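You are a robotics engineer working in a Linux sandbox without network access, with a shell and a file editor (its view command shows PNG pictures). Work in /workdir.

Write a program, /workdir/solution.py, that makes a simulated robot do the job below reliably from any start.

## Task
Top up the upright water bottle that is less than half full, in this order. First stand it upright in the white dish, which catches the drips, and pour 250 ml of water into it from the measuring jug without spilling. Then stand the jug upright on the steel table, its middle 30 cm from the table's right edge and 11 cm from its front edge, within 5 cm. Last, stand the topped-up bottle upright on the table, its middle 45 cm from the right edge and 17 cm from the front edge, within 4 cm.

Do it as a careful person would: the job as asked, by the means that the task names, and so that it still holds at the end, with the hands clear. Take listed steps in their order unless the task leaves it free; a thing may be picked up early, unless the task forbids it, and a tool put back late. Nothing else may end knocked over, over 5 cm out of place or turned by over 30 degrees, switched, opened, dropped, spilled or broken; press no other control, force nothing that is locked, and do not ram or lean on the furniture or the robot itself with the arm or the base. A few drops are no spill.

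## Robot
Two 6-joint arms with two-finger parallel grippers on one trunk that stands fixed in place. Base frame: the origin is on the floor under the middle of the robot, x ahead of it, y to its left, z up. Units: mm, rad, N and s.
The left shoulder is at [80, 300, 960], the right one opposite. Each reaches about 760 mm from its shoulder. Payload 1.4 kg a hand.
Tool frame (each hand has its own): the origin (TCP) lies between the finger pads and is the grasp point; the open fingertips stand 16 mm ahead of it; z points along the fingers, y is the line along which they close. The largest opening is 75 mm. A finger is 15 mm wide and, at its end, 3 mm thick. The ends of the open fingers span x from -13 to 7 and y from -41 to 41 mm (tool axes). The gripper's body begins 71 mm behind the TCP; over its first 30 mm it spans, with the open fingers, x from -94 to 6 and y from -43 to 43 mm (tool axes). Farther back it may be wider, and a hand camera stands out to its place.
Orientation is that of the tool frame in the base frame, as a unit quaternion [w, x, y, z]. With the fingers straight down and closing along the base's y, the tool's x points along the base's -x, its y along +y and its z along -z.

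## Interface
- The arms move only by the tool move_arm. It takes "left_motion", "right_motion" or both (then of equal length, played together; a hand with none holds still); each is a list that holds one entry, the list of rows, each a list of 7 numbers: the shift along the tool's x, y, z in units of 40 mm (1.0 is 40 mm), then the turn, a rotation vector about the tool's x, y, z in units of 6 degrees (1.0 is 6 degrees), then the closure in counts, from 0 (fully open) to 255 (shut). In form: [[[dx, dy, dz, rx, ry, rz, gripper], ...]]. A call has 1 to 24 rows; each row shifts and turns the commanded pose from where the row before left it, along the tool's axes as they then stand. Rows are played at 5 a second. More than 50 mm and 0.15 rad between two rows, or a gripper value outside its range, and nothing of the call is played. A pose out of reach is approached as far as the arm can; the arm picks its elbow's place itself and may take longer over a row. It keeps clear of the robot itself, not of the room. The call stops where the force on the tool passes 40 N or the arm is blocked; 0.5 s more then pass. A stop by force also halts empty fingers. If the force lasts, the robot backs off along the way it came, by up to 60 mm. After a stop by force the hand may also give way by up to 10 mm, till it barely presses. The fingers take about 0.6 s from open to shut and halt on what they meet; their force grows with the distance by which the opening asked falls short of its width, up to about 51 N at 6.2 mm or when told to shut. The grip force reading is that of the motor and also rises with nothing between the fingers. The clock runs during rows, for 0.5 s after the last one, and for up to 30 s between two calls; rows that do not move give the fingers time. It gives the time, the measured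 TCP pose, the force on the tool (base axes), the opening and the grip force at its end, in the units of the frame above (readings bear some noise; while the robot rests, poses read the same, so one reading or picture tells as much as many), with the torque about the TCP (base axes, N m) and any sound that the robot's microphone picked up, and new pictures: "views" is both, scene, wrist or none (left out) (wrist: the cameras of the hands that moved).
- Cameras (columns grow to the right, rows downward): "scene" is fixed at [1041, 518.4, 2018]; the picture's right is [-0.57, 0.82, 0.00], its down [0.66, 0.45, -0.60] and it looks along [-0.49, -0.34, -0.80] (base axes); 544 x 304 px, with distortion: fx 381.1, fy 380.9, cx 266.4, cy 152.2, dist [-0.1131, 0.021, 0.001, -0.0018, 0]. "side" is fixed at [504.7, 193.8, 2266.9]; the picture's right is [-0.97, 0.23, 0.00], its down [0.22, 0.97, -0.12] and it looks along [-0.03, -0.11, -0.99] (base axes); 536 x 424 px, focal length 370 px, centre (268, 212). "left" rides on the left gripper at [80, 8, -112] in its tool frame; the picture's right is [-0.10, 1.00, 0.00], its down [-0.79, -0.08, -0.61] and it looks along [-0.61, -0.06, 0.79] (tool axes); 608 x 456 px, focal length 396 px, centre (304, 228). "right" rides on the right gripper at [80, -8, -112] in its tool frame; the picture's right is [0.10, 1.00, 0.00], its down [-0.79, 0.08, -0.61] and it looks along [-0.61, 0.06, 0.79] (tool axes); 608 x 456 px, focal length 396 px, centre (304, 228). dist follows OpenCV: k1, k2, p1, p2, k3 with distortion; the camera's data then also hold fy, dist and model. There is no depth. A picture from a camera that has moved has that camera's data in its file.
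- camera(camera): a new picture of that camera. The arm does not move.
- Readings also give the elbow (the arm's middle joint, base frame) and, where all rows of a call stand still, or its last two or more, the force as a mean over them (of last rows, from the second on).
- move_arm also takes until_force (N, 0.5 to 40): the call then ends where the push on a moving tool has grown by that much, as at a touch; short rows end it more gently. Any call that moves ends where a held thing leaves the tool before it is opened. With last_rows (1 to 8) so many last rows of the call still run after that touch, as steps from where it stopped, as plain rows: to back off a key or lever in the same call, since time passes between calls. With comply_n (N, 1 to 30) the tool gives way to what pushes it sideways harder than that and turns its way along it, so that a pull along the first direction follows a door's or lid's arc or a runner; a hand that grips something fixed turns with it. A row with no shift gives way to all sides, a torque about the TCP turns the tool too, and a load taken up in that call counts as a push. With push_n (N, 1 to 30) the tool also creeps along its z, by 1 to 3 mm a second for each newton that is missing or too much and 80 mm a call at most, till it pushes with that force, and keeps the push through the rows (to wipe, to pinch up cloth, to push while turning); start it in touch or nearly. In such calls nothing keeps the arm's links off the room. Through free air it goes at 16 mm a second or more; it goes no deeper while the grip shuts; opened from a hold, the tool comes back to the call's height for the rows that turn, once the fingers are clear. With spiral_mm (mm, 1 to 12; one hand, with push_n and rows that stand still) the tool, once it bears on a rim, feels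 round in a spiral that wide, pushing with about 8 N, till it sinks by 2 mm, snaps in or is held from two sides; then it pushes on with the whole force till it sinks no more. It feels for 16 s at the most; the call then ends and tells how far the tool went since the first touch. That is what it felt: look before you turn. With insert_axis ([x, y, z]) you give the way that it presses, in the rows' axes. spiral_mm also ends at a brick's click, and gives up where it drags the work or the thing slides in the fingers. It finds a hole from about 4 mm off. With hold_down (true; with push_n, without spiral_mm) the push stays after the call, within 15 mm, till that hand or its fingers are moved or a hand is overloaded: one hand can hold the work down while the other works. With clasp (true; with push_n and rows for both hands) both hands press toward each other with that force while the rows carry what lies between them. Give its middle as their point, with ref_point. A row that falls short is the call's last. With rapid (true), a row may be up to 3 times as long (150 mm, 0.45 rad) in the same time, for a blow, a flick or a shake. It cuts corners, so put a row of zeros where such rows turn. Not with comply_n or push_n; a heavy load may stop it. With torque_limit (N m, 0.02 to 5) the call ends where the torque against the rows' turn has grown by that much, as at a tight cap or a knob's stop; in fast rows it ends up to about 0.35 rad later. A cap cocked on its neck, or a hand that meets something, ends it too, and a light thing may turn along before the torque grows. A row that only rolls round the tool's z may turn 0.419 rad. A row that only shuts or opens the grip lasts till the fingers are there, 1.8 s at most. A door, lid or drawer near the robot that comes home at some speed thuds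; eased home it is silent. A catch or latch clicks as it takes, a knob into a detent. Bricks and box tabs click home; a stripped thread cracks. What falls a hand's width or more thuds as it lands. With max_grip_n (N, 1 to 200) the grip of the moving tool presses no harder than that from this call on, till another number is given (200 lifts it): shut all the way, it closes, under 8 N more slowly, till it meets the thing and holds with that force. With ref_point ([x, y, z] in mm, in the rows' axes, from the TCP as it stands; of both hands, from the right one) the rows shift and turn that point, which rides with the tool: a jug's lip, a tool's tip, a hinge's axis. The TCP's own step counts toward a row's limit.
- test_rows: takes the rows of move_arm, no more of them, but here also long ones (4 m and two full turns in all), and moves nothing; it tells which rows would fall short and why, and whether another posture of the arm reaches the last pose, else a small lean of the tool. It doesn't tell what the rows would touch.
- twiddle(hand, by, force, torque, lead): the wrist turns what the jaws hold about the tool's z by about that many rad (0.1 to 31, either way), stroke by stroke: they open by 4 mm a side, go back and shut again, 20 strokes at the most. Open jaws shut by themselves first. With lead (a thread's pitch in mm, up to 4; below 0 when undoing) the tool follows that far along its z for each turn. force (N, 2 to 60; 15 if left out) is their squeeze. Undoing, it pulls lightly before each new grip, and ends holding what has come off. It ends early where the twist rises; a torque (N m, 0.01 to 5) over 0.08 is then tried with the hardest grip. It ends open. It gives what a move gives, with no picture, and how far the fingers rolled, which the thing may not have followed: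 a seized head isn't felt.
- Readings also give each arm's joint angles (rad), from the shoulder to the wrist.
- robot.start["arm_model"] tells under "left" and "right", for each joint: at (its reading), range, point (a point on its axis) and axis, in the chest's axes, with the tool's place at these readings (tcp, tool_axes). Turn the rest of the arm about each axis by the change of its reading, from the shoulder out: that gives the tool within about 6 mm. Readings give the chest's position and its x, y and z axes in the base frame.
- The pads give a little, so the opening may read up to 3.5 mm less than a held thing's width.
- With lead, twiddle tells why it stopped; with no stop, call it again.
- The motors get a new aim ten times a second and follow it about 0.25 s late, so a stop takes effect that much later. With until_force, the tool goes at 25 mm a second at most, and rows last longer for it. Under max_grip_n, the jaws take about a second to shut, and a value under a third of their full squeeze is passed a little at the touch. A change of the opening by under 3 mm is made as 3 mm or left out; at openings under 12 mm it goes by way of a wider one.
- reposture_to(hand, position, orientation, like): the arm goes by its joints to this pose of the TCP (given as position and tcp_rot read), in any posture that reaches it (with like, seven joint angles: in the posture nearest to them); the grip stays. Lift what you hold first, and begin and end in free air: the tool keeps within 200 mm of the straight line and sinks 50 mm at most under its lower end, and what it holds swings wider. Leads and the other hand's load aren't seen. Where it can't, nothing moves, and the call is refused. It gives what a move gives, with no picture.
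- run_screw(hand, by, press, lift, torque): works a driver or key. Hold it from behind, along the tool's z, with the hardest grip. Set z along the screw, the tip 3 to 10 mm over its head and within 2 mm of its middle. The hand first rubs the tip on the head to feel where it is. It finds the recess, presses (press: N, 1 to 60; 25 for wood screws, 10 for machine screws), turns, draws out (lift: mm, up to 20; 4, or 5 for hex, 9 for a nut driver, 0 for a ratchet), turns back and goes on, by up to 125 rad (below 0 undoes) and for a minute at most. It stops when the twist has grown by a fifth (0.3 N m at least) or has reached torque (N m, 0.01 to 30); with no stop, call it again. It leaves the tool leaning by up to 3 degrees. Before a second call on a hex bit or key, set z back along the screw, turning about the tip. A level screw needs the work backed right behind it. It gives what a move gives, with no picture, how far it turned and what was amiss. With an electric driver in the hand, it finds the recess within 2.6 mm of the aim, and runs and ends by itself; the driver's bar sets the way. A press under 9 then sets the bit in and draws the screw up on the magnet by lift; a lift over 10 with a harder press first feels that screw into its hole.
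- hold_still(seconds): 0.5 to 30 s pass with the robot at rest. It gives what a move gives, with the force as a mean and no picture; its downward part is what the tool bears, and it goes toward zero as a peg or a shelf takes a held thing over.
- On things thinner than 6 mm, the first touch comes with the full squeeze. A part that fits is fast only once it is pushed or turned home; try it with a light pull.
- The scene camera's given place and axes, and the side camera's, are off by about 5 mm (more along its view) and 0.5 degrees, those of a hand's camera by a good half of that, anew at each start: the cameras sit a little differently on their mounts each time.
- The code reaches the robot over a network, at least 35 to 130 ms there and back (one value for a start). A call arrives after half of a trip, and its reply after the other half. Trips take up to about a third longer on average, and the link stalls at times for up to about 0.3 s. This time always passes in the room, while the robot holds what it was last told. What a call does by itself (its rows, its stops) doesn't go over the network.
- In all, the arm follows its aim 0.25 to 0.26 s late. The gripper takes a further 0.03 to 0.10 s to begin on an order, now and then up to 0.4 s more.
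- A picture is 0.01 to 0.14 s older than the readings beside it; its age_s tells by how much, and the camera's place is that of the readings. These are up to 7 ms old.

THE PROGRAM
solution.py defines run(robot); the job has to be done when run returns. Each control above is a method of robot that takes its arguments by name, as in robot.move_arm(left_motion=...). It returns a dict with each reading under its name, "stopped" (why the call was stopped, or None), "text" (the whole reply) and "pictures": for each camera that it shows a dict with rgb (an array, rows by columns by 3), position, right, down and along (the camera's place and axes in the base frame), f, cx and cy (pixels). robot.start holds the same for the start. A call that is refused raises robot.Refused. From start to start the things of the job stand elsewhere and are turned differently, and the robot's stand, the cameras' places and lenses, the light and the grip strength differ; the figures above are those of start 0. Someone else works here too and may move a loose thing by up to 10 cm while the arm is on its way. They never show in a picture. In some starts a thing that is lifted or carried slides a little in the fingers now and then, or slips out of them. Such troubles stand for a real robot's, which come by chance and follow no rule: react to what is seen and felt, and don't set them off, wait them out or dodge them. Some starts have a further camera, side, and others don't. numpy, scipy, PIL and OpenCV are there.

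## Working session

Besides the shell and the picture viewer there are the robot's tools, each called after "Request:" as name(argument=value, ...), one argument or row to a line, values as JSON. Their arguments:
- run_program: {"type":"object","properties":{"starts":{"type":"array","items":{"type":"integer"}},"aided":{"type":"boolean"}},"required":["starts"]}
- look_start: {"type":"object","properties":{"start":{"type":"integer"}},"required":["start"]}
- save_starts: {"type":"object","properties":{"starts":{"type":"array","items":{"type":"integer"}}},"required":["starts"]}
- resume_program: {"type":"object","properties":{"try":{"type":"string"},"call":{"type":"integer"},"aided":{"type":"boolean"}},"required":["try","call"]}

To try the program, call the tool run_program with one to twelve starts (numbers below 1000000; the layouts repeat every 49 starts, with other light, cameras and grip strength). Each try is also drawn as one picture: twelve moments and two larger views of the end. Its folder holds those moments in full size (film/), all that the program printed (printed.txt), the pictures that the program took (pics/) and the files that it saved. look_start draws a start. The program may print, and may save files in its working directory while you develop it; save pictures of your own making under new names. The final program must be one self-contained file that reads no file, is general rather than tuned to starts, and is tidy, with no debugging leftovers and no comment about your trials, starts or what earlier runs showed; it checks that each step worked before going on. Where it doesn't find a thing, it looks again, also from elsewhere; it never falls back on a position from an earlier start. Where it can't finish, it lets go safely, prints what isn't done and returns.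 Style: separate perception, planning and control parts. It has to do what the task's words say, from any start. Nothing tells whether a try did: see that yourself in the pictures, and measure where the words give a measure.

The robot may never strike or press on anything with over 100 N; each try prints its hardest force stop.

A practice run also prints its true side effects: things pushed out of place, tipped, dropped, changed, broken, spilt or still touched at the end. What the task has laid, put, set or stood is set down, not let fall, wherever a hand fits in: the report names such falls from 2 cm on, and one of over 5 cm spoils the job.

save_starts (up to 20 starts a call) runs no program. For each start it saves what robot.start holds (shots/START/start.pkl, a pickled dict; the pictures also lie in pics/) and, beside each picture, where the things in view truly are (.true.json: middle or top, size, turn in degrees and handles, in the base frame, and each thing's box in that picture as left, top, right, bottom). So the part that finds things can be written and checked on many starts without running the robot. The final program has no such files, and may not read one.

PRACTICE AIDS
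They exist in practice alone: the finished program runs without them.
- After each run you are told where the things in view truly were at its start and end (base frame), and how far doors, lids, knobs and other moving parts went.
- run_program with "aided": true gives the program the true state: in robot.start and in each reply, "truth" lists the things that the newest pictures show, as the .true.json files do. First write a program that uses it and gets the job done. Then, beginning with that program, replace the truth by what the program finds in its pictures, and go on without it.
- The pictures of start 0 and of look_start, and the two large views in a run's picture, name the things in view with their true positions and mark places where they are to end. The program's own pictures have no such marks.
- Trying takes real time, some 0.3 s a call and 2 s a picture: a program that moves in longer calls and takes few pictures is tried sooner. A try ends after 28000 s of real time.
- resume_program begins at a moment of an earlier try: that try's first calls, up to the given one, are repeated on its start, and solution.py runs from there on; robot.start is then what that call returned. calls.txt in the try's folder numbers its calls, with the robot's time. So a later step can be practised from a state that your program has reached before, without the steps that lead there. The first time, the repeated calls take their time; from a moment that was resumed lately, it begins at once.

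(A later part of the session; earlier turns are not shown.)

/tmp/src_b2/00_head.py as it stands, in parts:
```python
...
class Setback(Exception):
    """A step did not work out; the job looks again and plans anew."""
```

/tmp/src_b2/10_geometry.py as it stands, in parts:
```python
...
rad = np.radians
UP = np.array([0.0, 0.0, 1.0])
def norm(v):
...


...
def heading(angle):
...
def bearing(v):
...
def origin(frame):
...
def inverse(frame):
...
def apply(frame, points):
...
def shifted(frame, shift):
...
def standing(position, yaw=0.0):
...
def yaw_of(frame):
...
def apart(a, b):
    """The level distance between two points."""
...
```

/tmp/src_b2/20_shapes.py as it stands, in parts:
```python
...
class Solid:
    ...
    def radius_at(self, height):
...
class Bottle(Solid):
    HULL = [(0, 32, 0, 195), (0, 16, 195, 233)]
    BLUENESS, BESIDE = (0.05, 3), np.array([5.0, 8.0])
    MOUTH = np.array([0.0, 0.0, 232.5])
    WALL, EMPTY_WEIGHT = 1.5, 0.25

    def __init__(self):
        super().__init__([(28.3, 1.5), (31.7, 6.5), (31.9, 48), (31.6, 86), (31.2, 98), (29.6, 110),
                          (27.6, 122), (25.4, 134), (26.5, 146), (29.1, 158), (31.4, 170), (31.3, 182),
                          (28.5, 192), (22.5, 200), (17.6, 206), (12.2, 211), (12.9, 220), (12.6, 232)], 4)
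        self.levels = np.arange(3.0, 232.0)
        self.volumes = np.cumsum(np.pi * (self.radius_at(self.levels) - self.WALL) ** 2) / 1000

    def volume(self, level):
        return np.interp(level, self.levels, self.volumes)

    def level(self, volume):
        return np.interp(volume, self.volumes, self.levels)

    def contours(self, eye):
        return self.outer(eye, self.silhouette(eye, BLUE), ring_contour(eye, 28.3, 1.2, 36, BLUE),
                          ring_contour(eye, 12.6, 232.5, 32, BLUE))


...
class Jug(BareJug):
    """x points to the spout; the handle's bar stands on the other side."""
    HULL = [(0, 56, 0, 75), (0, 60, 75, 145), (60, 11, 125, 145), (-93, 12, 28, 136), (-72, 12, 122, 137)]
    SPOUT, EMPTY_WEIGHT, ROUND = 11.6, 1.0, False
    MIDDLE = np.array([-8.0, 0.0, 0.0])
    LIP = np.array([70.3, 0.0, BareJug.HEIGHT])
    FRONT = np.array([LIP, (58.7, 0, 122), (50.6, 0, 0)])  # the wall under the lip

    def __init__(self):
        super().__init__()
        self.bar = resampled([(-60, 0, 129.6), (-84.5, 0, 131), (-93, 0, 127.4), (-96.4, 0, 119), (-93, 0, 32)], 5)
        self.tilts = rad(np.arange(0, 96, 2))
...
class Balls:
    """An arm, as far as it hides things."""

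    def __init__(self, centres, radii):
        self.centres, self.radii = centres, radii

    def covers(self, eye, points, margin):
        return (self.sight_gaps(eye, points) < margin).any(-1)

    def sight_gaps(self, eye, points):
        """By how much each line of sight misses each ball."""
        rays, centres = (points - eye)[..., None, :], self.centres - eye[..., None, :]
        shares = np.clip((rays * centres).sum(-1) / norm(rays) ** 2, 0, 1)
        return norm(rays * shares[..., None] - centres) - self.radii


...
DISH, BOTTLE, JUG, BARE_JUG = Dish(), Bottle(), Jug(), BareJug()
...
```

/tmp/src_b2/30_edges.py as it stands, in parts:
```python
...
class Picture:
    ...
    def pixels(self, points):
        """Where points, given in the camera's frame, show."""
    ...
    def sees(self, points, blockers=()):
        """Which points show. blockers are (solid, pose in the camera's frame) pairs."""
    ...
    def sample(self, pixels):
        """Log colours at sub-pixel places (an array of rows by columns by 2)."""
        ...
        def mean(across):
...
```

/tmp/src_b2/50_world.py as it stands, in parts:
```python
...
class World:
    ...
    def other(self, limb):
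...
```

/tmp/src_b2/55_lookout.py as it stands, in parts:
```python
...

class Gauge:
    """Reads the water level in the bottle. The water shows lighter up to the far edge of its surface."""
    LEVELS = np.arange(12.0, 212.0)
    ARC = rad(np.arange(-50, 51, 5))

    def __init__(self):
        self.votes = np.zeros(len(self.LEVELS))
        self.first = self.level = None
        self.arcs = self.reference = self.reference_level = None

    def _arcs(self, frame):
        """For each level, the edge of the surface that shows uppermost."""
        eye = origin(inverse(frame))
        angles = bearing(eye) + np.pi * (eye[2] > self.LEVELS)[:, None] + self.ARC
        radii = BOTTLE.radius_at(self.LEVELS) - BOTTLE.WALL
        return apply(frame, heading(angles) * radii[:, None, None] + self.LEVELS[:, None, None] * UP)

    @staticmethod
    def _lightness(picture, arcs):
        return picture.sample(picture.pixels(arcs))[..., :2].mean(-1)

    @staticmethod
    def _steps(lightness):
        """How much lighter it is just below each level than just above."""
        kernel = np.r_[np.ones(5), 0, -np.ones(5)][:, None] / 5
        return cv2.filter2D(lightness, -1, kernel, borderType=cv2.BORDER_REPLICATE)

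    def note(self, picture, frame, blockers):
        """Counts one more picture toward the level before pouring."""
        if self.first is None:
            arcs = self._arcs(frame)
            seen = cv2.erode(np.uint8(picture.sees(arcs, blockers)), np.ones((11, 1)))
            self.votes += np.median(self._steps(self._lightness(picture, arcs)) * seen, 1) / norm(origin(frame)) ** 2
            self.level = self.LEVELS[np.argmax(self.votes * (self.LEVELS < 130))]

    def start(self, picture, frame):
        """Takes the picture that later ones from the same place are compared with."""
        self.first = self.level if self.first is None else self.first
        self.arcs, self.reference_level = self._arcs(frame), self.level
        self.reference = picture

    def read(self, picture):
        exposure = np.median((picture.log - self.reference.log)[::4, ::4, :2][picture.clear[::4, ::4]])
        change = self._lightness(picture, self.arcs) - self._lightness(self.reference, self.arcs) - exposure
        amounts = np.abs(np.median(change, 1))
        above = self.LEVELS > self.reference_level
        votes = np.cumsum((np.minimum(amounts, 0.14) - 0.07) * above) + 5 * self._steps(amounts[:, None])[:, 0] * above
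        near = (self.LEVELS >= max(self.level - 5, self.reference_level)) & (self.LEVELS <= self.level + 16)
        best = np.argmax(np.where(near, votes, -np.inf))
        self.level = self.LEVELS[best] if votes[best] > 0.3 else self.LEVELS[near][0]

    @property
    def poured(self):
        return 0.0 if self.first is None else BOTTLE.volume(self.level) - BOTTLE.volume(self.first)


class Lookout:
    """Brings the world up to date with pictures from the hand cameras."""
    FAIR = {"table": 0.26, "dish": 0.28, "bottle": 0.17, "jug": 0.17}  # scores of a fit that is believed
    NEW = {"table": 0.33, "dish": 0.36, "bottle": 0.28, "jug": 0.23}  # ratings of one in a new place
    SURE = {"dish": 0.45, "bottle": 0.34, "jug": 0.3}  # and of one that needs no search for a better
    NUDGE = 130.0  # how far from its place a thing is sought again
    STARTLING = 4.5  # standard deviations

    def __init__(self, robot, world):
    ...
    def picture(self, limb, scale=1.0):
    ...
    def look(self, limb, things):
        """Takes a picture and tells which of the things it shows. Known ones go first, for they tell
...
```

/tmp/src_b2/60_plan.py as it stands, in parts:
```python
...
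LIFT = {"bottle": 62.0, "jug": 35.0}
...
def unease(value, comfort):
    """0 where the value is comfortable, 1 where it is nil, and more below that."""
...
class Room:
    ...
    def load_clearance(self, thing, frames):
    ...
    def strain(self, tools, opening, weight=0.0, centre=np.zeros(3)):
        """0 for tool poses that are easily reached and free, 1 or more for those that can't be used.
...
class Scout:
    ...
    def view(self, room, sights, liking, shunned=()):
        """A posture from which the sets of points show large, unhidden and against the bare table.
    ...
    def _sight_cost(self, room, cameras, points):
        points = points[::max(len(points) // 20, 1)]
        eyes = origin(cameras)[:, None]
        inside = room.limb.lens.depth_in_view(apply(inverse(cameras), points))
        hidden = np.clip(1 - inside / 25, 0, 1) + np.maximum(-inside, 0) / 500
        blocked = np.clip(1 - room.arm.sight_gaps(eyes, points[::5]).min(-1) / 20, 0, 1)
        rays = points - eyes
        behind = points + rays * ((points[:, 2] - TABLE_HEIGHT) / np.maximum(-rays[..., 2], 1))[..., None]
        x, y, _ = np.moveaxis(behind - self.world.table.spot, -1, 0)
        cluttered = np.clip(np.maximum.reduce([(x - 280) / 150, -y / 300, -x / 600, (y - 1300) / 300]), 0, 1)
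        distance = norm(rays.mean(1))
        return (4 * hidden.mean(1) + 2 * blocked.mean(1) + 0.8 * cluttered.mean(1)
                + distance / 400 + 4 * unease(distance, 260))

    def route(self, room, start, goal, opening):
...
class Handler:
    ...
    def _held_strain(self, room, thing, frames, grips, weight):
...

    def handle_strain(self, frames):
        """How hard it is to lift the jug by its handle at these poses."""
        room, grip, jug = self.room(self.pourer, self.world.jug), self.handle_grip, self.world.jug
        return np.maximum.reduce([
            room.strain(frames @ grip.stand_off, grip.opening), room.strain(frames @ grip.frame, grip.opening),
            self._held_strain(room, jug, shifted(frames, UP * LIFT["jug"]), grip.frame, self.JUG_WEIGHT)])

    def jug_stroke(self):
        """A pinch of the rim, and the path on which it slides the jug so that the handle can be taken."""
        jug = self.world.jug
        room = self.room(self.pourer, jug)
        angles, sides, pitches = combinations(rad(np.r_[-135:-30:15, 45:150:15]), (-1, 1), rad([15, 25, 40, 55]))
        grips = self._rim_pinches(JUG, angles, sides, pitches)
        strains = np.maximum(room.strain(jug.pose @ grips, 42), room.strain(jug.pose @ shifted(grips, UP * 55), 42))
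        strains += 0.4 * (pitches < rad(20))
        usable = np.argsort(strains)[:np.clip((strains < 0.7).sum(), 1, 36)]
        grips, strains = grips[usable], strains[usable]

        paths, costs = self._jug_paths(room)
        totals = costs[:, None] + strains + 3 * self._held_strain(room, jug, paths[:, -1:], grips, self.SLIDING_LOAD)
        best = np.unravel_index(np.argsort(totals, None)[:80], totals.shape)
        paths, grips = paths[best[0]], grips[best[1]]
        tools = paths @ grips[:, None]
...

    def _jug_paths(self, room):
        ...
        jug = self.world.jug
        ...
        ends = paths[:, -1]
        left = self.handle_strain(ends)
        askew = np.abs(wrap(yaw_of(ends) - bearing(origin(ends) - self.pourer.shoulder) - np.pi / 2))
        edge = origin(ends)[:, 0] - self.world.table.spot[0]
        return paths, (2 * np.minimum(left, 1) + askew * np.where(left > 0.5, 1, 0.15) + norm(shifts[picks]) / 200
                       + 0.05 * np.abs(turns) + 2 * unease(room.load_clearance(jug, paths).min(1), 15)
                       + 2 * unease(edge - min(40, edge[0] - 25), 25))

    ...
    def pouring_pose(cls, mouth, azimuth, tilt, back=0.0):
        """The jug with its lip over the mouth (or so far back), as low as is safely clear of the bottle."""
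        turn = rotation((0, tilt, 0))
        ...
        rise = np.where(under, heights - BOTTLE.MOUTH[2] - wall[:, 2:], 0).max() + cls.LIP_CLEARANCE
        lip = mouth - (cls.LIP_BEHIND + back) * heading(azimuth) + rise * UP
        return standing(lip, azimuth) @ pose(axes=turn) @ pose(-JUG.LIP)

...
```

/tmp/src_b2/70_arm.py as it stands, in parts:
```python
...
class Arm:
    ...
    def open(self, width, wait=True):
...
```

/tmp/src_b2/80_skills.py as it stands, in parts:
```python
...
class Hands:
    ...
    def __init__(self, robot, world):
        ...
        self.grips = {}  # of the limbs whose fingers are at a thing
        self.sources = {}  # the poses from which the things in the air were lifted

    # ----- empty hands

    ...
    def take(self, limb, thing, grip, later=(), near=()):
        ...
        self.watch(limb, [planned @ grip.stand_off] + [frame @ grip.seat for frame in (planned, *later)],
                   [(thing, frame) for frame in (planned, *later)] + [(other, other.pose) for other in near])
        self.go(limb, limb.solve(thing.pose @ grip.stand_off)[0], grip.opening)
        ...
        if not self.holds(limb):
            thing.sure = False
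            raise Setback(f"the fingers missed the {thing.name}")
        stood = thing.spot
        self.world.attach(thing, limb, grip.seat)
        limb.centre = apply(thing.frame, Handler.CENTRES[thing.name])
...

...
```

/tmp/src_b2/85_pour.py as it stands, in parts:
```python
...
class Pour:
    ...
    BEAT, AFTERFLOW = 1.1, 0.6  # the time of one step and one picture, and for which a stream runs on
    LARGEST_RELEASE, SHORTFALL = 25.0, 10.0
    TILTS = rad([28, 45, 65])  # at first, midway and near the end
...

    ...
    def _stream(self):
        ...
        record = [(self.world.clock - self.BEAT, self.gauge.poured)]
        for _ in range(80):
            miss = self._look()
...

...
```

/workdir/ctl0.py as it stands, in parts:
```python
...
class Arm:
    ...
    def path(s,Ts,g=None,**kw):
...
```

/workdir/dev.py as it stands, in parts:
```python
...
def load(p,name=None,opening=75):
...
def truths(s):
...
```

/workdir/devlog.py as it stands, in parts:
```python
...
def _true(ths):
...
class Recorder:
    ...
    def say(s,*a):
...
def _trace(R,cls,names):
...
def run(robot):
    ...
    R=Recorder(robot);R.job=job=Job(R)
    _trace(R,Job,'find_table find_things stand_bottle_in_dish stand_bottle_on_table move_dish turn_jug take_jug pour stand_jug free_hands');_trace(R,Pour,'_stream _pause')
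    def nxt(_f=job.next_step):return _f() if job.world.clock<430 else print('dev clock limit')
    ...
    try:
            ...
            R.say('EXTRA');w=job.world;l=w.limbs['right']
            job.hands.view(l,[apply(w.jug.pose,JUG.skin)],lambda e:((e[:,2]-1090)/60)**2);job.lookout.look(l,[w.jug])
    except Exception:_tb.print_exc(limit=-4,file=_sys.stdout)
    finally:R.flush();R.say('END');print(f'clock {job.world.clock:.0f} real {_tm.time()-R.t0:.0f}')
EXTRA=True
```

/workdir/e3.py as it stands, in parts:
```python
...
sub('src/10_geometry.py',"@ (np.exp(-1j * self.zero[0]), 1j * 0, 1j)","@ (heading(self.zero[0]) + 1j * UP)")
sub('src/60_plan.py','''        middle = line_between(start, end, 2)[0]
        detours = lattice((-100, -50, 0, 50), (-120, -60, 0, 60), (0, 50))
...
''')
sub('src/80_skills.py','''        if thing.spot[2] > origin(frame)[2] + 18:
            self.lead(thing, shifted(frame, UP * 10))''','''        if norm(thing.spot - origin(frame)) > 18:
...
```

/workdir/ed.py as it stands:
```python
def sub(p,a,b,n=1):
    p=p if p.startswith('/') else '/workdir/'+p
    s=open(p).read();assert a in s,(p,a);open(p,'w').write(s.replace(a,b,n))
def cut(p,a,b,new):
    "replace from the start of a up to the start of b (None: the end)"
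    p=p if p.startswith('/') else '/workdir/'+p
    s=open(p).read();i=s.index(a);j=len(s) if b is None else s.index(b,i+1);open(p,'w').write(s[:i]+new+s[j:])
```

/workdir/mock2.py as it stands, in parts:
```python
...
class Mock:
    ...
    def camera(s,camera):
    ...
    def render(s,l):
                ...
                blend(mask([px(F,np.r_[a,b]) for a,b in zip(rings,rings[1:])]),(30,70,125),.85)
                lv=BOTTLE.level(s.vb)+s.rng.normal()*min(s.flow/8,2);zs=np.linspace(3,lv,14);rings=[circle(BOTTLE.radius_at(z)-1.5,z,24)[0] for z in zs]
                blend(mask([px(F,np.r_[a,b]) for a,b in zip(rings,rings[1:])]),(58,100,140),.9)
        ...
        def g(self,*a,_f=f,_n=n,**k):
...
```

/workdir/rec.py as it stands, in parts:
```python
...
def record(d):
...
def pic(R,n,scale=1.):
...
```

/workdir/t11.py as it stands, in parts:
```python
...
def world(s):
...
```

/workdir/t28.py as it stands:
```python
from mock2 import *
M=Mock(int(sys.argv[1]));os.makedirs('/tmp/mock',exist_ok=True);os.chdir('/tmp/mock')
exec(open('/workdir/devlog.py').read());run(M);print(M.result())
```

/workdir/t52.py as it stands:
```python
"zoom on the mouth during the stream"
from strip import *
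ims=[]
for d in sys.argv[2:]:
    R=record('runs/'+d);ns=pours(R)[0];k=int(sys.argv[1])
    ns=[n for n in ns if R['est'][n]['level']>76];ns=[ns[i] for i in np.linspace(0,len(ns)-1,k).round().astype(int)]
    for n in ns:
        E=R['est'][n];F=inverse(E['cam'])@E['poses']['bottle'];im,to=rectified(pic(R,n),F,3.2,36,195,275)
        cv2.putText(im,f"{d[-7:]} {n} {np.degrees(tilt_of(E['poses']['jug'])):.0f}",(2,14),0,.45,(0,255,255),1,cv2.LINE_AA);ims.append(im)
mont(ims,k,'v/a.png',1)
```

```bash
cd /workdir; export OMP_NUM_THREADS=1 OPENBLAS_NUM_THREADS=1; cat > x.py <<'E'
from ed import *
cut('src/55_lookout.py','class Gauge:','class Lookout:','''class Gauge:
    """Reads the water level in the bottle. The water shows lighter up to the far edge of its surface."""
    LEVELS = np.arange(12.0, 196.0)
    ARC = rad(np.arange(-70, 71, 5))
    CLEAR_STEP, LEAST_VOTE = 0.12, 0.35

    def __init__(self):
        self.votes = np.zeros(len(self.LEVELS))
        self.first = self.level = None
        self.arcs = self.reference = None

    def _arcs(self, frame):
        """For each level, the edge of the surface that shows uppermost."""
        eye = origin(inverse(frame))
        angles = bearing(eye) + np.pi * (eye[2] > self.LEVELS)[:, None] + self.ARC
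        radii = BOTTLE.radius_at(self.LEVELS) - BOTTLE.WALL
        return apply(frame, heading(angles) * radii[:, None, None] + self.LEVELS[:, None, None] * UP)

    @staticmethod
    def _steps(picture, arcs):
        """How much lighter it is just below each level than just above."""
        lightness = picture.sample(picture.pixels(arcs))[..., :2].mean(-1)
        kernel = np.r_[np.ones(4), 0, -np.ones(4)][:, None] / 4
        return cv2.filter2D(lightness, -1, kernel, borderType=cv2.BORDER_REPLICATE)

    def _rate(self, steps):
        return np.clip(steps / self.CLEAR_STEP, -1, 1).mean(1)

    def note(self, picture, frame, blockers):
        """Counts one more picture toward the level before pouring."""
        if self.first is None:
            arcs = self._arcs(frame)
            seen = cv2.erode(np.uint8(picture.sees(arcs, blockers)), np.ones((9, 1)))
            self.votes += np.median(self._steps(picture, arcs) * seen, 1) / norm(origin(frame)) ** 2
            self.level = self.LEVELS[np.argmax(self.votes * (self.LEVELS < 130))]

    def start(self, picture, frame):
        """Takes the picture that later ones from the same place are compared with."""
        self.first = self.level if self.first is None else self.first
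        self.arcs = self._arcs(frame)
        self.reference = self._steps(picture, self.arcs)

    def read(self, picture):
        """Follows the level. An edge that was there before counts less, and so does one far above."""
        steps, rise = self._steps(picture, self.arcs), self.LEVELS - self.level
        votes = 0.4 * self._rate(steps) + 0.6 * self._rate(steps - self.reference)
        votes = (votes - np.clip((rise - 10) / 60, 0, 0.25)) * (rise >= -5) * (self.LEVELS >= self.first)
        if votes.max() > self.LEAST_VOTE:
            self.level = self.LEVELS[np.argmax(votes)]

    @property
    def poured(self):
        return 0.0 if self.first is None else BOTTLE.volume(self.level) - BOTTLE.volume(self.first)


''')
sub('src/20_shapes.py','WALL, EMPTY_WEIGHT = 1.5, 0.25','WALL, EMPTY_WEIGHT = 0.6, 0.25')
sub('src/20_shapes.py','SPOUT, EMPTY_WEIGHT, ROUND = 11.6, 1.0, False','SPOUT, ROUND = 11.6, False')
sub('src/20_shapes.py','''    """An arm, as far as it hides things."""''','''    """An arm or a thing, as far as it hides others."""''')
# screens
sub('src/60_plan.py','''        rays = points - eyes
        behind =''','''        screened = sum(np.clip(1 - screen.sight_gaps(eyes, points).min(-1) / 15, 0, 1).mean(1)
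                       for screen in self._screens(points.mean(0)))
        rays = points - eyes
        behind =''')
sub('src/60_plan.py','''        return (4 * hidden.mean(1) + 2 * blocked.mean(1) + 0.8 * cluttered.mean(1)
                + distance / 400 + 4 * unease(distance, 260))
''','''        return (4 * hidden.mean(1) + 2 * blocked.mean(1) + 3 * screened + 0.8 * cluttered.mean(1)
                + distance / 400 + 4 * unease(distance, 260))

    def _screens(self, target):
        """The standing things that may hide a target."""
        return [Balls(apply(thing.pose, thing.shape.axis[::2]), thing.shape.radius_at(thing.shape.axis[::2, 2]))
                for thing in (self.world.bottle, self.world.jug)
                if thing.found and not thing.holder and apart(thing.spot, target) > 60]
''')
cut('src/60_plan.py','    def handle_strain(self, frames):','    def jug_stroke','''    def handle_strain(self, frames, doubt=rad(4)):
        """How hard it is to lift the jug by its handle at these poses, if it may be turned by so much more."""
        room, grip, jug = self.room(self.pourer, self.world.jug), self.handle_grip, self.world.jug
        frames = frames[..., None, :, :] @ standing((0, 0, 0), np.array([-doubt, doubt]))
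        return np.max([
            room.strain(frames @ grip.stand_off, grip.opening), room.strain(frames @ grip.frame, grip.opening),
            self._held_strain(room, jug, shifted(frames, UP * LIFT["jug"]), grip.frame, self.JUG_WEIGHT)], (0, -1))

''')
sub('src/60_plan.py','''        left = self.handle_strain(ends)
''','''        left, tight = self.handle_strain(ends), self.handle_strain(ends, doubt=rad(20))
''')
sub('src/60_plan.py','''        return paths, (2 * np.minimum(left, 1) + askew * np.where(left > 0.5, 1, 0.15) + norm(shifts[picks]) / 200
                       + 0.05 * np.abs(turns) + 2 * unease(room.load_clearance(jug, paths).min(1), 15)
                       + 2 * unease(edge - min(40, edge[0] - 25), 25))''','''        return paths, (2 * np.minimum(left, 1) + 0.7 * np.minimum(tight, 1) + askew * np.where(left > 0.5, 1, 0.15)
                       + norm(shifts[picks]) / 200 + 0.05 * np.abs(turns)
                       + 2 * unease(room.load_clearance(jug, paths).min(1), 15)
                       + 2 * unease(edge - min(40, edge[0] - 25), 25))''')
sub('src/60_plan.py','''"""The jug with its lip over the mouth (or so far back), as low as is safely clear of the bottle."""''','''"""The jug with its lip over the mouth, as low as is safely clear of the bottle, or so far back and up."""''')
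sub('src/60_plan.py','heading(azimuth) + rise * UP','heading(azimuth) + (rise + 0.6 * back) * UP')
# blind spots
sub('src/80_skills.py','''        self.sources = {}  # the poses from which the things in the air were lifted
''','''        self.sources = {}  # the poses from which the things in the air were lifted
        self.blind_spots = []  # from where the thing that is to be taken did not show
''')
sub('src/80_skills.py','''                   [(thing, frame) for frame in (planned, *later)] + [(other, other.pose) for other in near])''','''                   [(thing, frame) for frame in (planned, *later)] + [(other, other.pose) for other in near],
                   shunned=self.blind_spots)''')
sub('src/80_skills.py','''        stood = thing.spot
        self.world.attach''','''        stood, self.blind_spots = thing.spot, []
        self.world.attach''')
sub('src/80_skills.py','''            thing.sure = False
            raise Setback(f"the {thing.name} is not where it was")''','''            thing.sure = False
            self.blind_spots.append(origin(self.world.other(limb).camera()))
            raise Setback(f"the {thing.name} is not where it was")''')
sub('src/85_pour.py','LARGEST_RELEASE, SHORTFALL = 25.0, 10.0','LARGEST_RELEASE, SHORTFALL = 17.0, 10.0')
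sub('src/85_pour.py','for _ in range(80):','for _ in range(120):')
E
python3 x.py; sed -i 's/BOTTLE.radius_at(z)-1.5/BOTTLE.radius_at(z)-.6/' mock2.py
cat > t55.py <<'E'
"first level by note() on recorded runs"
from rec import *
for d in sys.argv[1:]:
    R=record('runs/'+d);g=Gauge();out=[]
    for n,E in R['est'].items():
        if E['where'].startswith('_approach'):break
        if 'bottle' in E['poses'] and E['level'] and E['where'].startswith('look'):
            C=inverse(E['cam']);F=C@E['poses']['bottle'];P=pic(R,n)
            if P.sees(apply(F,BOTTLE.skin)).mean()<.35:continue
            g.note(P,F,[(DISH,C@E['poses']['dish'])] if 'dish' in E['poses'] else []);out.append(int(g.level))
    v=g.votes/g.votes[g.LEVELS==g.level];print(d,out,'rival %.2f'%np.where((np.abs(g.LEVELS-g.level)>4)&(g.LEVELS<130),v,0).max())
E
timeout 400 python3 t55.py 019_start{28,35,14,5,50,21,23,6} 017_start1; (timeout 500 python3 mock2.py 6 19 -v & timeout 500 python3 mock2.py 36 38 -v; wait) 2>&1 | cut -c1-260
```

```text
019_start28 [72, 72, 72, 72, 72, 72, 72, 73, 72, 72, 72, 72, 72] rival 0.31
019_start35 [71, 72, 72, 73, 72, 72, 72, 72, 72] rival 0.55
019_start14 [71, 72, 72, 72, 72, 73, 73, 73, 73] rival 0.67
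019_start5 [71, 72, 72, 74, 73, 73, 74, 74, 74, 74, 74, 73] rival 0.49
019_start50 [71, 71, 71, 72, 72, 72, 72, 72, 71, 71, 71, 71, 71, 71, 71] rival 0.74
019_start21 [72, 72, 71, 72, 73, 73, 73, 73, 73, 72, 73, 73] rival 0.34
019_start23 [71, 72, 72, 72, 72, 72, 72, 72, 72, 72, 72, 72, 72] rival 0.23
019_start6 [71, 72, 73, 73, 73, 73, 73, 73, 73, 73, 73, 73, 73, 73, 73, 72, 70, 70, 70] rival 0.37
017_start1 [72, 72, 72, 72, 72, 73, 73, 73, 73, 72, 72, 73, 73, 73, 73, 73, 73, 73, 73, 73, 73, 73] rival 0.57
     3.6 find_table
     8.3 find_things
    24.9 move_dish
    43.8 stand_bottle_in_dish
    69.6 take_jug
    92.0 pour
   118.2 _stream
   162.7 _pause
   171.1 stand_jug
   193.5 stand_bottle_on_table
   230.7 move_dish
Done: poured 255 ml.
36 OK   in 255 spill 0 jug 6/8 bottle 7 dish 32/-3 t 254 cpu 33 calls 270 pics 91 (39s)
     sing left=0.7@24 wristrad left=113.4@20 lead at rows=33.4@64 sing right=0.8@75 wristrad right=101.8@6 grasp off rim=3.0@245 swing dish=4.4@36 rim z err=9.2@38 fall dish=0.0@42 tilt at release=1.1@228 grasp off neck=1.2@210 press bottle=0.1@67 fall bottle=
     3.6 find_table
     8.4 find_things
    25.7 move_dish
    49.9 stand_bottle_in_dish
    76.7 turn_jug
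   102.3 turn_jug
   123.9 take_jug
   143.8 pour
   166.0 _stream
   214.7 _pause
   223.0 stand_jug
   246.7 stand_bottle_on_table
   281.0 move_dish
Done: poured 249 ml.
6 OK   in 251 spill 0 jug 5/10 bottle 10 dish 39/-4 t 305 cpu 41 calls 311 pics 105 (48s)
     sing left=0.4@104 wristrad left=202.5@21 lead at rows=38.7@69 sing right=0.5@102 wristrad right=103.8@5 grasp off rim=1.7@295 swing dish=7.0@41 rim z err=13.3@97 fall dish=0.0@48 tilt at release=0.3@74 grasp off neck=0.5@61 press bottle=0.0@260 fall bottl
     3.6 find_table
     8.1 find_things
    25.0 move_dish
    42.7 stand_bottle_in_dish
    69.8 take_jug
    87.6 pour
   116.3 _stream
   161.6 _pause
   169.9 stand_jug
   192.6 stand_bottle_on_table
Done: poured 249 ml.
38 OK   in 252 spill 0 jug 7/8 bottle 17 dish 33/-1 t 226 cpu 27 calls 244 pics 84 (33s)
     sing left=0.8@195 wristrad left=125.8@1 lead at rows=38.9@88 sing right=0.5@80 wristrad right=129.9@11 grasp off rim=0.7@37 swing dish=1.3@37 rim z err=3.7@38 fall dish=0.0@41 tilt at release=1.3@223 grasp off neck=0.6@204 press bottle=0.1@67 fall bottle=
     3.6 find_table
     8.6 find_things
    25.9 move_dish
    45.9 stand_bottle_in_dish
    72.4 turn_jug
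   100.9 take_jug
   119.8 pour
   150.0 _stream
   197.4 _pause
   205.8 stand_jug
   229.3 stand_bottle_on_table
   262.2 move_dish
Done: poured 252 ml.
19 OK   in 252 spill 0 jug 6/9 bottle 2 dish 35/9 t 282 cpu 35 calls 298 pics 99 (39s)
     sing left=0.7@28 wristrad left=169.8@21 lead at rows=39.4@67 sing right=0.3@90 wristrad right=110.9@5 grasp off rim=1.1@38 swing dish=6.8@38 rim z err=9.7@39 fall dish=0.0@44 tilt at release=0.2@260 grasp off neck=0.9@58 press bottle=0.1@70 fall bottle=-0
```

```bash
cd /workdir; export OMP_NUM_THREADS=1 OPENBLAS_NUM_THREADS=1
cat > t56.py <<'E'
"variants of the first-level vote"
from rec import *
if not os.path.exists('/tmp/t56.pkl'):
    D={}
    for d in sys.argv[1:]:
        R=record('runs/'+d);g=Gauge();out=[]
        for n,E in R['est'].items():
            if E['where'].startswith('_approach'):break
            if 'bottle' in E['poses'] and E['level'] and E['where'].startswith('look'):
                C=inverse(E['cam']);F=C@E['poses']['bottle'];P=pic(R,n)
                if P.sees(apply(F,BOTTLE.skin)).mean()<.35:continue
                A=g._arcs(F);seen=cv2.erode(np.uint8(P.sees(A,[(DISH,C@E['poses']['dish'])] if 'dish' in E['poses'] else [])),np.ones((9,1)))
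                out.append((P.sample(P.pixels(A)),seen,origin(inverse(F))))
        D[d]=out
    pickle.dump(D,open('/tmp/t56.pkl','wb'))
D=pickle.load(open('/tmp/t56.pkl','rb'));L=Gauge.LEVELS
def st(x,w):return cv2.filter2D(np.ascontiguousarray(x,np.float32),-1,np.r_[np.ones(w),0,-np.ones(w)][:,None]/w,borderType=cv2.BORDER_REPLICATE)
V=dict(med4=lambda S,s:np.median(st(S[...,:2].mean(-1),4)*s,1),med6=lambda S,s:np.median(st(S[...,:2].mean(-1),6)*s,1),clip4=lambda S,s:np.clip(st(S[...,:2].mean(-1),4)*s/.12,-1,1).mean(1),
 mean4=lambda S,s:np.clip(st(S[...,:2].mean(-1),4)*s/.3,-1,1).mean(1),med3=lambda S,s:np.median(st(S[...,:2].mean(-1),3)*s,1),med4c=lambda S,s:np.median((st(S[...,:2].mean(-1),4)*s)[:,4:-4],1),r4=lambda S,s:np.median(st(S[...,0],4)*s,1),b4=lambda S,s:np.median(st(S[...,2],4)*s,1))
for name,f in V.items():
  for p in (2,0):
    out=[]
    for d,e in D.items():
        v=sum(f(S,s)/norm(eye)**p for S,s,eye in e)*(L<130);b=v.argmax();r=np.where(np.abs(L-L[b])>4,v,0);out.append(f'{L[b]:.0f}({r.max()/v[b]:.2f}@{L[r.argmax()]:.0f})')
    print(name,p,' '.join(out))
E
timeout 500 python3 t56.py 019_start{28,35,14,5,50,21,23,6} 017_start{1,14,21,23,28,35,5,6}
```

```text
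med4 2 72(0.31@77) 72(0.55@78) 73(0.67@78) 73(0.49@79) 71(0.74@77) 73(0.34@125) 72(0.23@40) 70(0.37@61) 73(0.57@78) 72(0.49@79) 71(0.40@56) 73(0.56@78) 71(0.58@79) 71(0.40@78) 72(0.41@81) 71(0.28@63)
med4 0 72(0.28@77) 72(0.54@78) 72(0.60@78) 73(0.42@78) 71(0.65@77) 73(0.36@125) 72(0.20@77) 72(0.24@61) 72(0.58@78) 72(0.40@79) 71(0.38@56) 73(0.55@78) 72(0.50@79) 71(0.42@47) 73(0.31@81) 72(0.27@63)
med6 2 73(0.43@78) 72(0.67@77) 74(0.63@79) 74(0.58@79) 73(0.82@78) 74(0.42@129) 73(0.40@68) 71(0.26@128) 73(0.67@78) 73(0.62@78) 72(0.45@77) 74(0.51@79) 72(0.71@78) 72(0.55@77) 73(0.52@78) 72(0.48@67)
med6 0 73(0.39@78) 73(0.61@78) 74(0.56@79) 74(0.49@79) 73(0.73@78) 73(0.41@126) 72(0.47@77) 72(0.34@67) 73(0.67@78) 72(0.56@77) 72(0.40@77) 74(0.51@79) 73(0.63@78) 72(0.57@77) 73(0.47@78) 72(0.45@67)
clip4 2 72(0.48@78) 71(0.60@78) 73(0.69@78) 73(0.65@78) 71(0.75@78) 72(0.46@129) 71(0.44@76) 70(0.46@61) 72(0.61@78) 71(0.54@79) 71(0.47@64) 72(0.67@77) 71(0.81@79) 71(0.40@47) 72(0.56@80) 71(0.42@76)
clip4 0 72(0.43@77) 71(0.61@77) 73(0.62@78) 73(0.59@78) 71(0.66@78) 72(0.44@129) 72(0.39@77) 71(0.34@76) 72(0.62@77) 72(0.45@79) 71(0.44@56) 72(0.73@77) 71(0.66@79) 71(0.43@47) 72(0.46@77) 71(0.48@76)
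mean4 2 72(0.36@77) 71(0.55@78) 73(0.63@78) 73(0.59@78) 71(0.82@78) 72(0.39@129) 72(0.32@77) 70(0.40@61) 72(0.52@78) 72(0.56@79) 71(0.36@64) 73(0.54@78) 71(0.71@79) 71(0.40@78) 73(0.48@81) 71(0.40@76)
mean4 0 72(0.34@77) 72(0.55@78) 73(0.57@78) 73(0.51@78) 71(0.72@78) 72(0.38@127) 72(0.30@77) 71(0.37@76) 72(0.53@78) 72(0.46@79) 71(0.35@40) 73(0.54@78) 72(0.54@79) 71(0.41@47) 73(0.35@82) 72(0.35@77)
med3 2 72(0.30@56) 71(0.54@78) 72(0.59@78) 73(0.45@49) 71(0.66@77) 72(0.27@127) 72(0.30@41) 71(0.43@61) 72(0.54@78) 72(0.62@64) 71(0.50@64) 72(0.63@77) 71(0.54@79) 71(0.42@46) 72(0.35@48) 71(0.32@63)
med3 0 72(0.28@49) 72(0.53@78) 72(0.53@78) 73(0.44@49) 71(0.59@77) 72(0.28@125) 72(0.20@41) 72(0.31@54) 72(0.55@78) 72(0.55@64) 71(0.47@64) 73(0.57@78) 71(0.49@79) 71(0.46@47) 73(0.29@47) 72(0.32@63)
med4c 2 72(0.23@77) 72(0.45@78) 73(0.56@78) 73(0.44@78) 71(0.60@77) 73(0.40@127) 72(0.30@40) 70(0.57@61) 72(0.46@78) 72(0.46@64) 71(0.42@56) 73(0.42@78) 72(0.44@78) 71(0.42@46) 73(0.30@80) 71(0.30@63)
med4c 0 72(0.20@77) 72(0.43@78) 73(0.47@78) 73(0.37@78) 71(0.52@77) 73(0.41@127) 72(0.21@41) 72(0.37@61) 72(0.46@78) 72(0.42@64) 71(0.41@56) 73(0.43@78) 72(0.38@78) 71(0.45@47) 73(0.29@83) 72(0.30@63)
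r4 2 72(0.33@77) 71(0.55@79) 73(0.60@79) 73(0.42@79) 71(0.78@78) 73(0.38@128) 72(0.30@79) 71(0.37@76) 73(0.56@78) 72(0.56@80) 71(0.43@56) 73(0.59@78) 72(0.60@79) 71(0.45@79) 73(0.43@80) 71(0.41@78)
r4 0 72(0.30@77) 72(0.55@78) 73(0.53@79) 73(0.38@78) 71(0.70@78) 73(0.35@128) 72(0.30@77) 72(0.38@77) 72(0.58@78) 72(0.48@79) 71(0.42@56) 73(0.58@78) 72(0.52@79) 71(0.45@78) 73(0.33@78) 72(0.36@77)
b4 2 72(0.17@77) 71(0.16@47) 72(0.52@77) 73(0.35@78) 71(0.31@63) 73(0.34@126) 71(0.54@41) 70(0.44@61) 72(0.32@42) 72(0.61@40) 71(0.32@40) 72(0.25@122) 72(0.34@63) 71(0.39@46) 72(0.40@124) 70(0.31@63)
b4 0 72(0.18@77) 71(0.20@47) 72(0.45@77) 74(0.29@79) 71(0.27@63) 73(0.39@126) 71(0.40@41) 70(0.44@118) 72(0.32@79) 71(0.51@40) 71(0.35@40) 72(0.30@122) 72(0.32@42) 71(0.42@47) 72(0.38@124) 71(0.28@63)
```

```bash
cd /workdir; export OMP_NUM_THREADS=1 OPENBLAS_NUM_THREADS=1; cat > x.py <<'E'
from ed import *
sub('src/55_lookout.py','''self.votes += np.median(self._steps(picture, arcs) * seen, 1) / norm(origin(frame)) ** 2''','''self.votes += np.median((self._steps(picture, arcs) * seen)[:, np.abs(self.ARC) < 0.9], 1)''')
from dev import *
from collections import defaultdict
D=defaultdict(list)
for s in range(39):
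    T={};c=origin(truths(s)['table'])
    for f in glob.glob(f'/workdir/shots/{s}/pics/*.true.json'):
        for th in json.load(open(f))['things']: T[th['name']]=th
    for k,t in T.items():D[k].append(np.array(t.get('centre',t.get('top')))-c)
for k,v in D.items():print(k,len(v),np.min(v,0),np.max(v,0))
print([(s,round(np.degrees(yaw_of(truths(s)['jug'])))) for s in range(39)])
E
python3 x.py; timeout 500 python3 t44.py 2>&1 | cut -c1-200 | head -50
```

```text
part-filled water bottle 39 [ 92. 635. 117.] [216. 670. 117.]
dish 39 [ 49. 476.   4.] [163. 637.   4.]
measuring jug 39 [ 61. 228.  72.] [222. 366.  72.]
filling table apron 35 [110. 650.   0.] [110. 650.   0.]
white plastic dish 39 [ 49. 476.  20.] [163. 637.  20.]
pump switch 15 [159.  11. 289.] [159.  11. 289.]
sediment filter bowl 18 [ 189.  -97. -134.] [ 189.  -97. -134.]
[(0, -67), (1, 122), (2, -89), (3, -103), (4, 124), (5, -130), (6, -58), (7, 65), (8, -71), (9, -23), (10, 128), (11, 173), (12, 115), (13, -94), (14, 124), (15, 162), (16, 153), (17, 114), (18, -9), (19, -69), (20, -106), (21, 116), (22, 171), (23, 99), (24, 23), (25, -124), (26, -84), (27, 92), (28, -60), (29, 72), (30, 108), (31, 159), (32, 25), (33, 106), (34, 137), (35, 77), (36, 85), (37, 47), (38, 117)]
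0 dish-goal [-60.  81.] bottle-dish [ 56. 124.] R562 | pour R562 0.00 | bottle 8 gap 109 0.4s
1 dish-goal [-100.   90.] bottle-dish [ 56. 117.] R645 | MOVE l sk0 p47 st0.0 to [ -8. -56.] (57) | pour R608 0.00 | bottle 4 gap 111 | MOVE r sk0 p47 st0.0 to [ -4. -28.] (28) gap 120 1.2s
3 dish-goal [-80.  82.] bottle-dish [ 48. 127.] R632 | MOVE l sk0 p47 st0.0 to [-24. -12.] (27) | pour R605 0.00 | bottle 0 gap 125 0.9s
5 dish-goal [-9. 26.] bottle-dish [  9. 187.] R581 | MOVE l sk0 p47 st0.0 to [-12.  40.] (42) | pour R588 0.00 | bottle 32 gap 102 0.9s
6 dish-goal [-10.  67.] bottle-dish [ 21. 127.] R710 | MOVE l sk0 p38 st0.0 to [-96. -48.] (107) | pour R603 0.00 | bottle 9 gap 110 | MOVE l sk0 p47 st0.0 to [-24.  28.] (37) gap 109 1.3s
7 dish-goal [-80.  85.] bottle-dish [ 34. 130.] R617 | MOVE l sk0 p47 st0.0 to [-8.  0.] (8) | pour R611 0.00 | bottle 0 gap 122 0.9s
12 dish-goal [-29.  65.] bottle-dish [ -1. 154.] R581 | MOVE r sk0 p47 st0.0 to [-12.  32.] (34) | pour R587 0.00 | bottle 4 gap 109 0.6s
13 dish-goal [-53.  62.] bottle-dish [ 10. 153.] R580 | MOVE r sk0 p47 st0.0 to [-20.  20.] (28) | pour R571 0.00 | bottle 0 gap 110 0.6s
16 dish-goal [-26.  87.] bottle-dish [-19. 131.] R638 | MOVE r sk0 p47 st0.0 to [-32.   0.] (32) | pour R610 0.00 | bottle 4 gap 109 0.9s
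17 dish-goal [-66.  66.] bottle-dish [ 71. 145.] R637 | MOVE r sk0 p47 st0.0 to [-28.  -4.] (28) | pour R610 0.00 | bottle 0 gap 113 0.7s
19 dish-goal [-25.  81.] bottle-dish [-50. 128.] R660 | MOVE r sk0 p38 st0.0 to [-60.  -4.] (60) | pour R603 0.00 | bottle 0 gap 115 | MOVE r sk0 p47 st0.0 to [-32.  12.] (34) gap 109 0.9s
21 dish-goal [-42.  90.] bottle-dish [-12. 128.] R557 | pour R557 0.00 | bottle 9 gap 109 0.3s
23 dish-goal [-111.  170.] bottle-dish [143.  49.] R647 | MOVE l sk0 p47 st0.0 to [  0. -56.] (56) | pour R610 0.00 | bottle 0 gap 159 | MOVE l sk0 p56 st0.0 to [  4. -28.] (28) gap 178 0.8s
25 dish-goal [-114.  187.] bottle-dish [140.  23.] R622 | MOVE l sk0 p56 st0.0 to [  4. -32.] (32) | pour R605 0.00 | bottle 0 gap 190 0.6s
27 dish-goal [-24.  87.] bottle-dish [  8. 121.] R640 | MOVE r sk0 p47 st0.0 to [-32.   0.] (32) | pour R612 0.00 | bottle 6 gap 109 0.6s
28 dish-goal [-23.  67.] bottle-dish [ -8. 144.] R656 | MOVE r sk0 p38 st0.0 to [-56.   4.] (56) | pour R606 0.00 | bottle 4 gap 110 | MOVE r sk0 p47 st0.0 to [-20.  28.] (34) gap 108 1.1s
32 dish-goal [-57.  52.] bottle-dish [ 74. 166.] R594 | MOVE l sk0 p47 st0.0 to [-28.  16.] (32) | pour R577 0.00 | bottle 0 gap 109 0.6s
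36 dish-goal [-15.  68.] bottle-dish [-63. 149.] R663 | MOVE l sk0 p47 st0.0 to [-68.   0.] (68) | pour R605 0.00 | bottle 6 gap 111 | MOVE l sk0 p47 st0.0 to [-12.  32.] (34) gap 109 0.8s
38 dish-goal [-7. 57.] bottle-dish [  0. 162.] R575 | MOVE r sk0 p47 st0.0 to [-12.  32.] (34) | pour R578 0.00 | bottle 18 gap 109 0.6s
```

```bash
cd /workdir; export OMP_NUM_THREADS=1 OPENBLAS_NUM_THREADS=1; cat > x.py <<'E'
from ed import *
sub('src/55_lookout.py','''            self.level = self.LEVELS[np.argmax(self.votes * (self.LEVELS < 130))]''','''            self.level = self.LEVELS[np.argmax(self.votes * (BOTTLE.volume(self.LEVELS) < BOTTLE.volumes[-1] / 2))]''')
sub('src/55_lookout.py','''"""Counts one more picture toward the level before pouring."""''','''"""Counts one more picture toward the level before pouring, when the bottle is less than half full."""''')
sub('devlog.py','''job.lookout.look(l,[w.jug])
''','''job.lookout.look(l,[w.jug])
            l=w.limbs['left'];job.hands.view(l,[apply(w.dish.pose,DISH.skin)],lambda e:(norm(e-w.dish.spot-(-40,0,210))/100)**2);job.lookout.look(l,[w.dish])
''')
sub('devlog.py','''    _trace(R,Job,''','''    d=_true(robot.start.get('truth')).get('dish')
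    for k,code in VARIANTS.items():
        if d and np.abs(d[0][:2]-k).max()<3:exec(code);print('VARIANT',code);R.say('VARIANT',code)
    _trace(R,Job,''')
open('devlog.py','a').write('\nVARIANTS={}\n')
E
python3 x.py; cat > var.py <<'E'
"python3 var.py start:code ... -> variants.py"
from dev import *
V={tuple(origin(truths(int(a.split(':')[0]))['dish'])[:2].tolist()):a.split(':',1)[1] for a in sys.argv[1:]}
open('variants.py','w').write(f'VARIANTS={V!r}\n')
E
A='pass'; B='Handler.LIP_CLEARANCE=5.;Handler.LIP_BEHIND=3.'; C="$B;Pour.FLOW=8.;Pour.LARGEST_RELEASE=13."; D="$B;Pour.FLOW=19.;Pour.LARGEST_RELEASE=24."
python3 var.py "55:$D" "19:$A" "36:$B" "9:$D" "24:$C" "11:$A" "25:$B" "38:$C"; cat variants.py; timeout 300 python3 t28.py 24 | tail -5; tail -5 /tmp/mock/log.txt | cut -c1-200; ./build.sh devlog.py variants.py; rm -rf /tmp/src_b3; cp -r src /tmp/src_b3; python3 - <<'E'
import pickle
R=open('/workdir/runs/019_start23/rec.pkl','rb');s=pickle.load(R);print([t['name'] for t in s['truth']])
E
```

```text
VARIANTS={(685.0, 37.0): 'Handler.LIP_CLEARANCE=5.;Handler.LIP_BEHIND=3.;Pour.FLOW=19.;Pour.LARGEST_RELEASE=24.', (670.0, -49.0): 'pass', (630.0, 38.0): 'Handler.LIP_CLEARANCE=5.;Handler.LIP_BEHIND=3.', (545.0, 10.0): 'Handler.LIP_CLEARANCE=5.;Handler.LIP_BEHIND=3.;Pour.FLOW=19.;Pour.LARGEST_RELEASE=24.', (545.0, -40.0): 'Handler.LIP_CLEARANCE=5.;Handler.LIP_BEHIND=3.;Pour.FLOW=8.;Pour.LARGEST_RELEASE=13.', (556.0, -51.0): 'pass', (531.0, 107.0): 'Handler.LIP_CLEARANCE=5.;Handler.LIP_BEHIND=3.', (588.0, -73.0): 'Handler.LIP_CLEARANCE=5.;Handler.LIP_BEHIND=3.;Pour.FLOW=8.;Pour.LARGEST_RELEASE=13.'}
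Done: poured 252 ml.
clock 248 real 32
OK   in 255 spill 0 jug 6/9 bottle 1 dish 0/0 t 248 cpu 31 calls 264 pics 88
263  244.0    32s   l 11 travel<go<view<run miss[ 2. -0.  0.] dq[-0.3 -0.5  0.5 -1.2 -1.1  1.1] w75.0 g0 F[0 0 0] W0.0 lead0 
264  247.5    32s      fit dish 0.72 sh0.89 su0.9
264  247.5    32s      fit table 0.72 sh0.13 su0.2
264  247.5    32s   pic l look<run<<module> dish[543. -45. 890.] bottle[ 643. -135.  890.] jug[ 582. -276.  890.] lv172.0
264  247.5    32s END
2345 solution.py
['part-filled water bottle', 'dish', 'measuring jug', 'filling table apron', 'white plastic dish', 'sediment filter bowl', 'pump switch']
```

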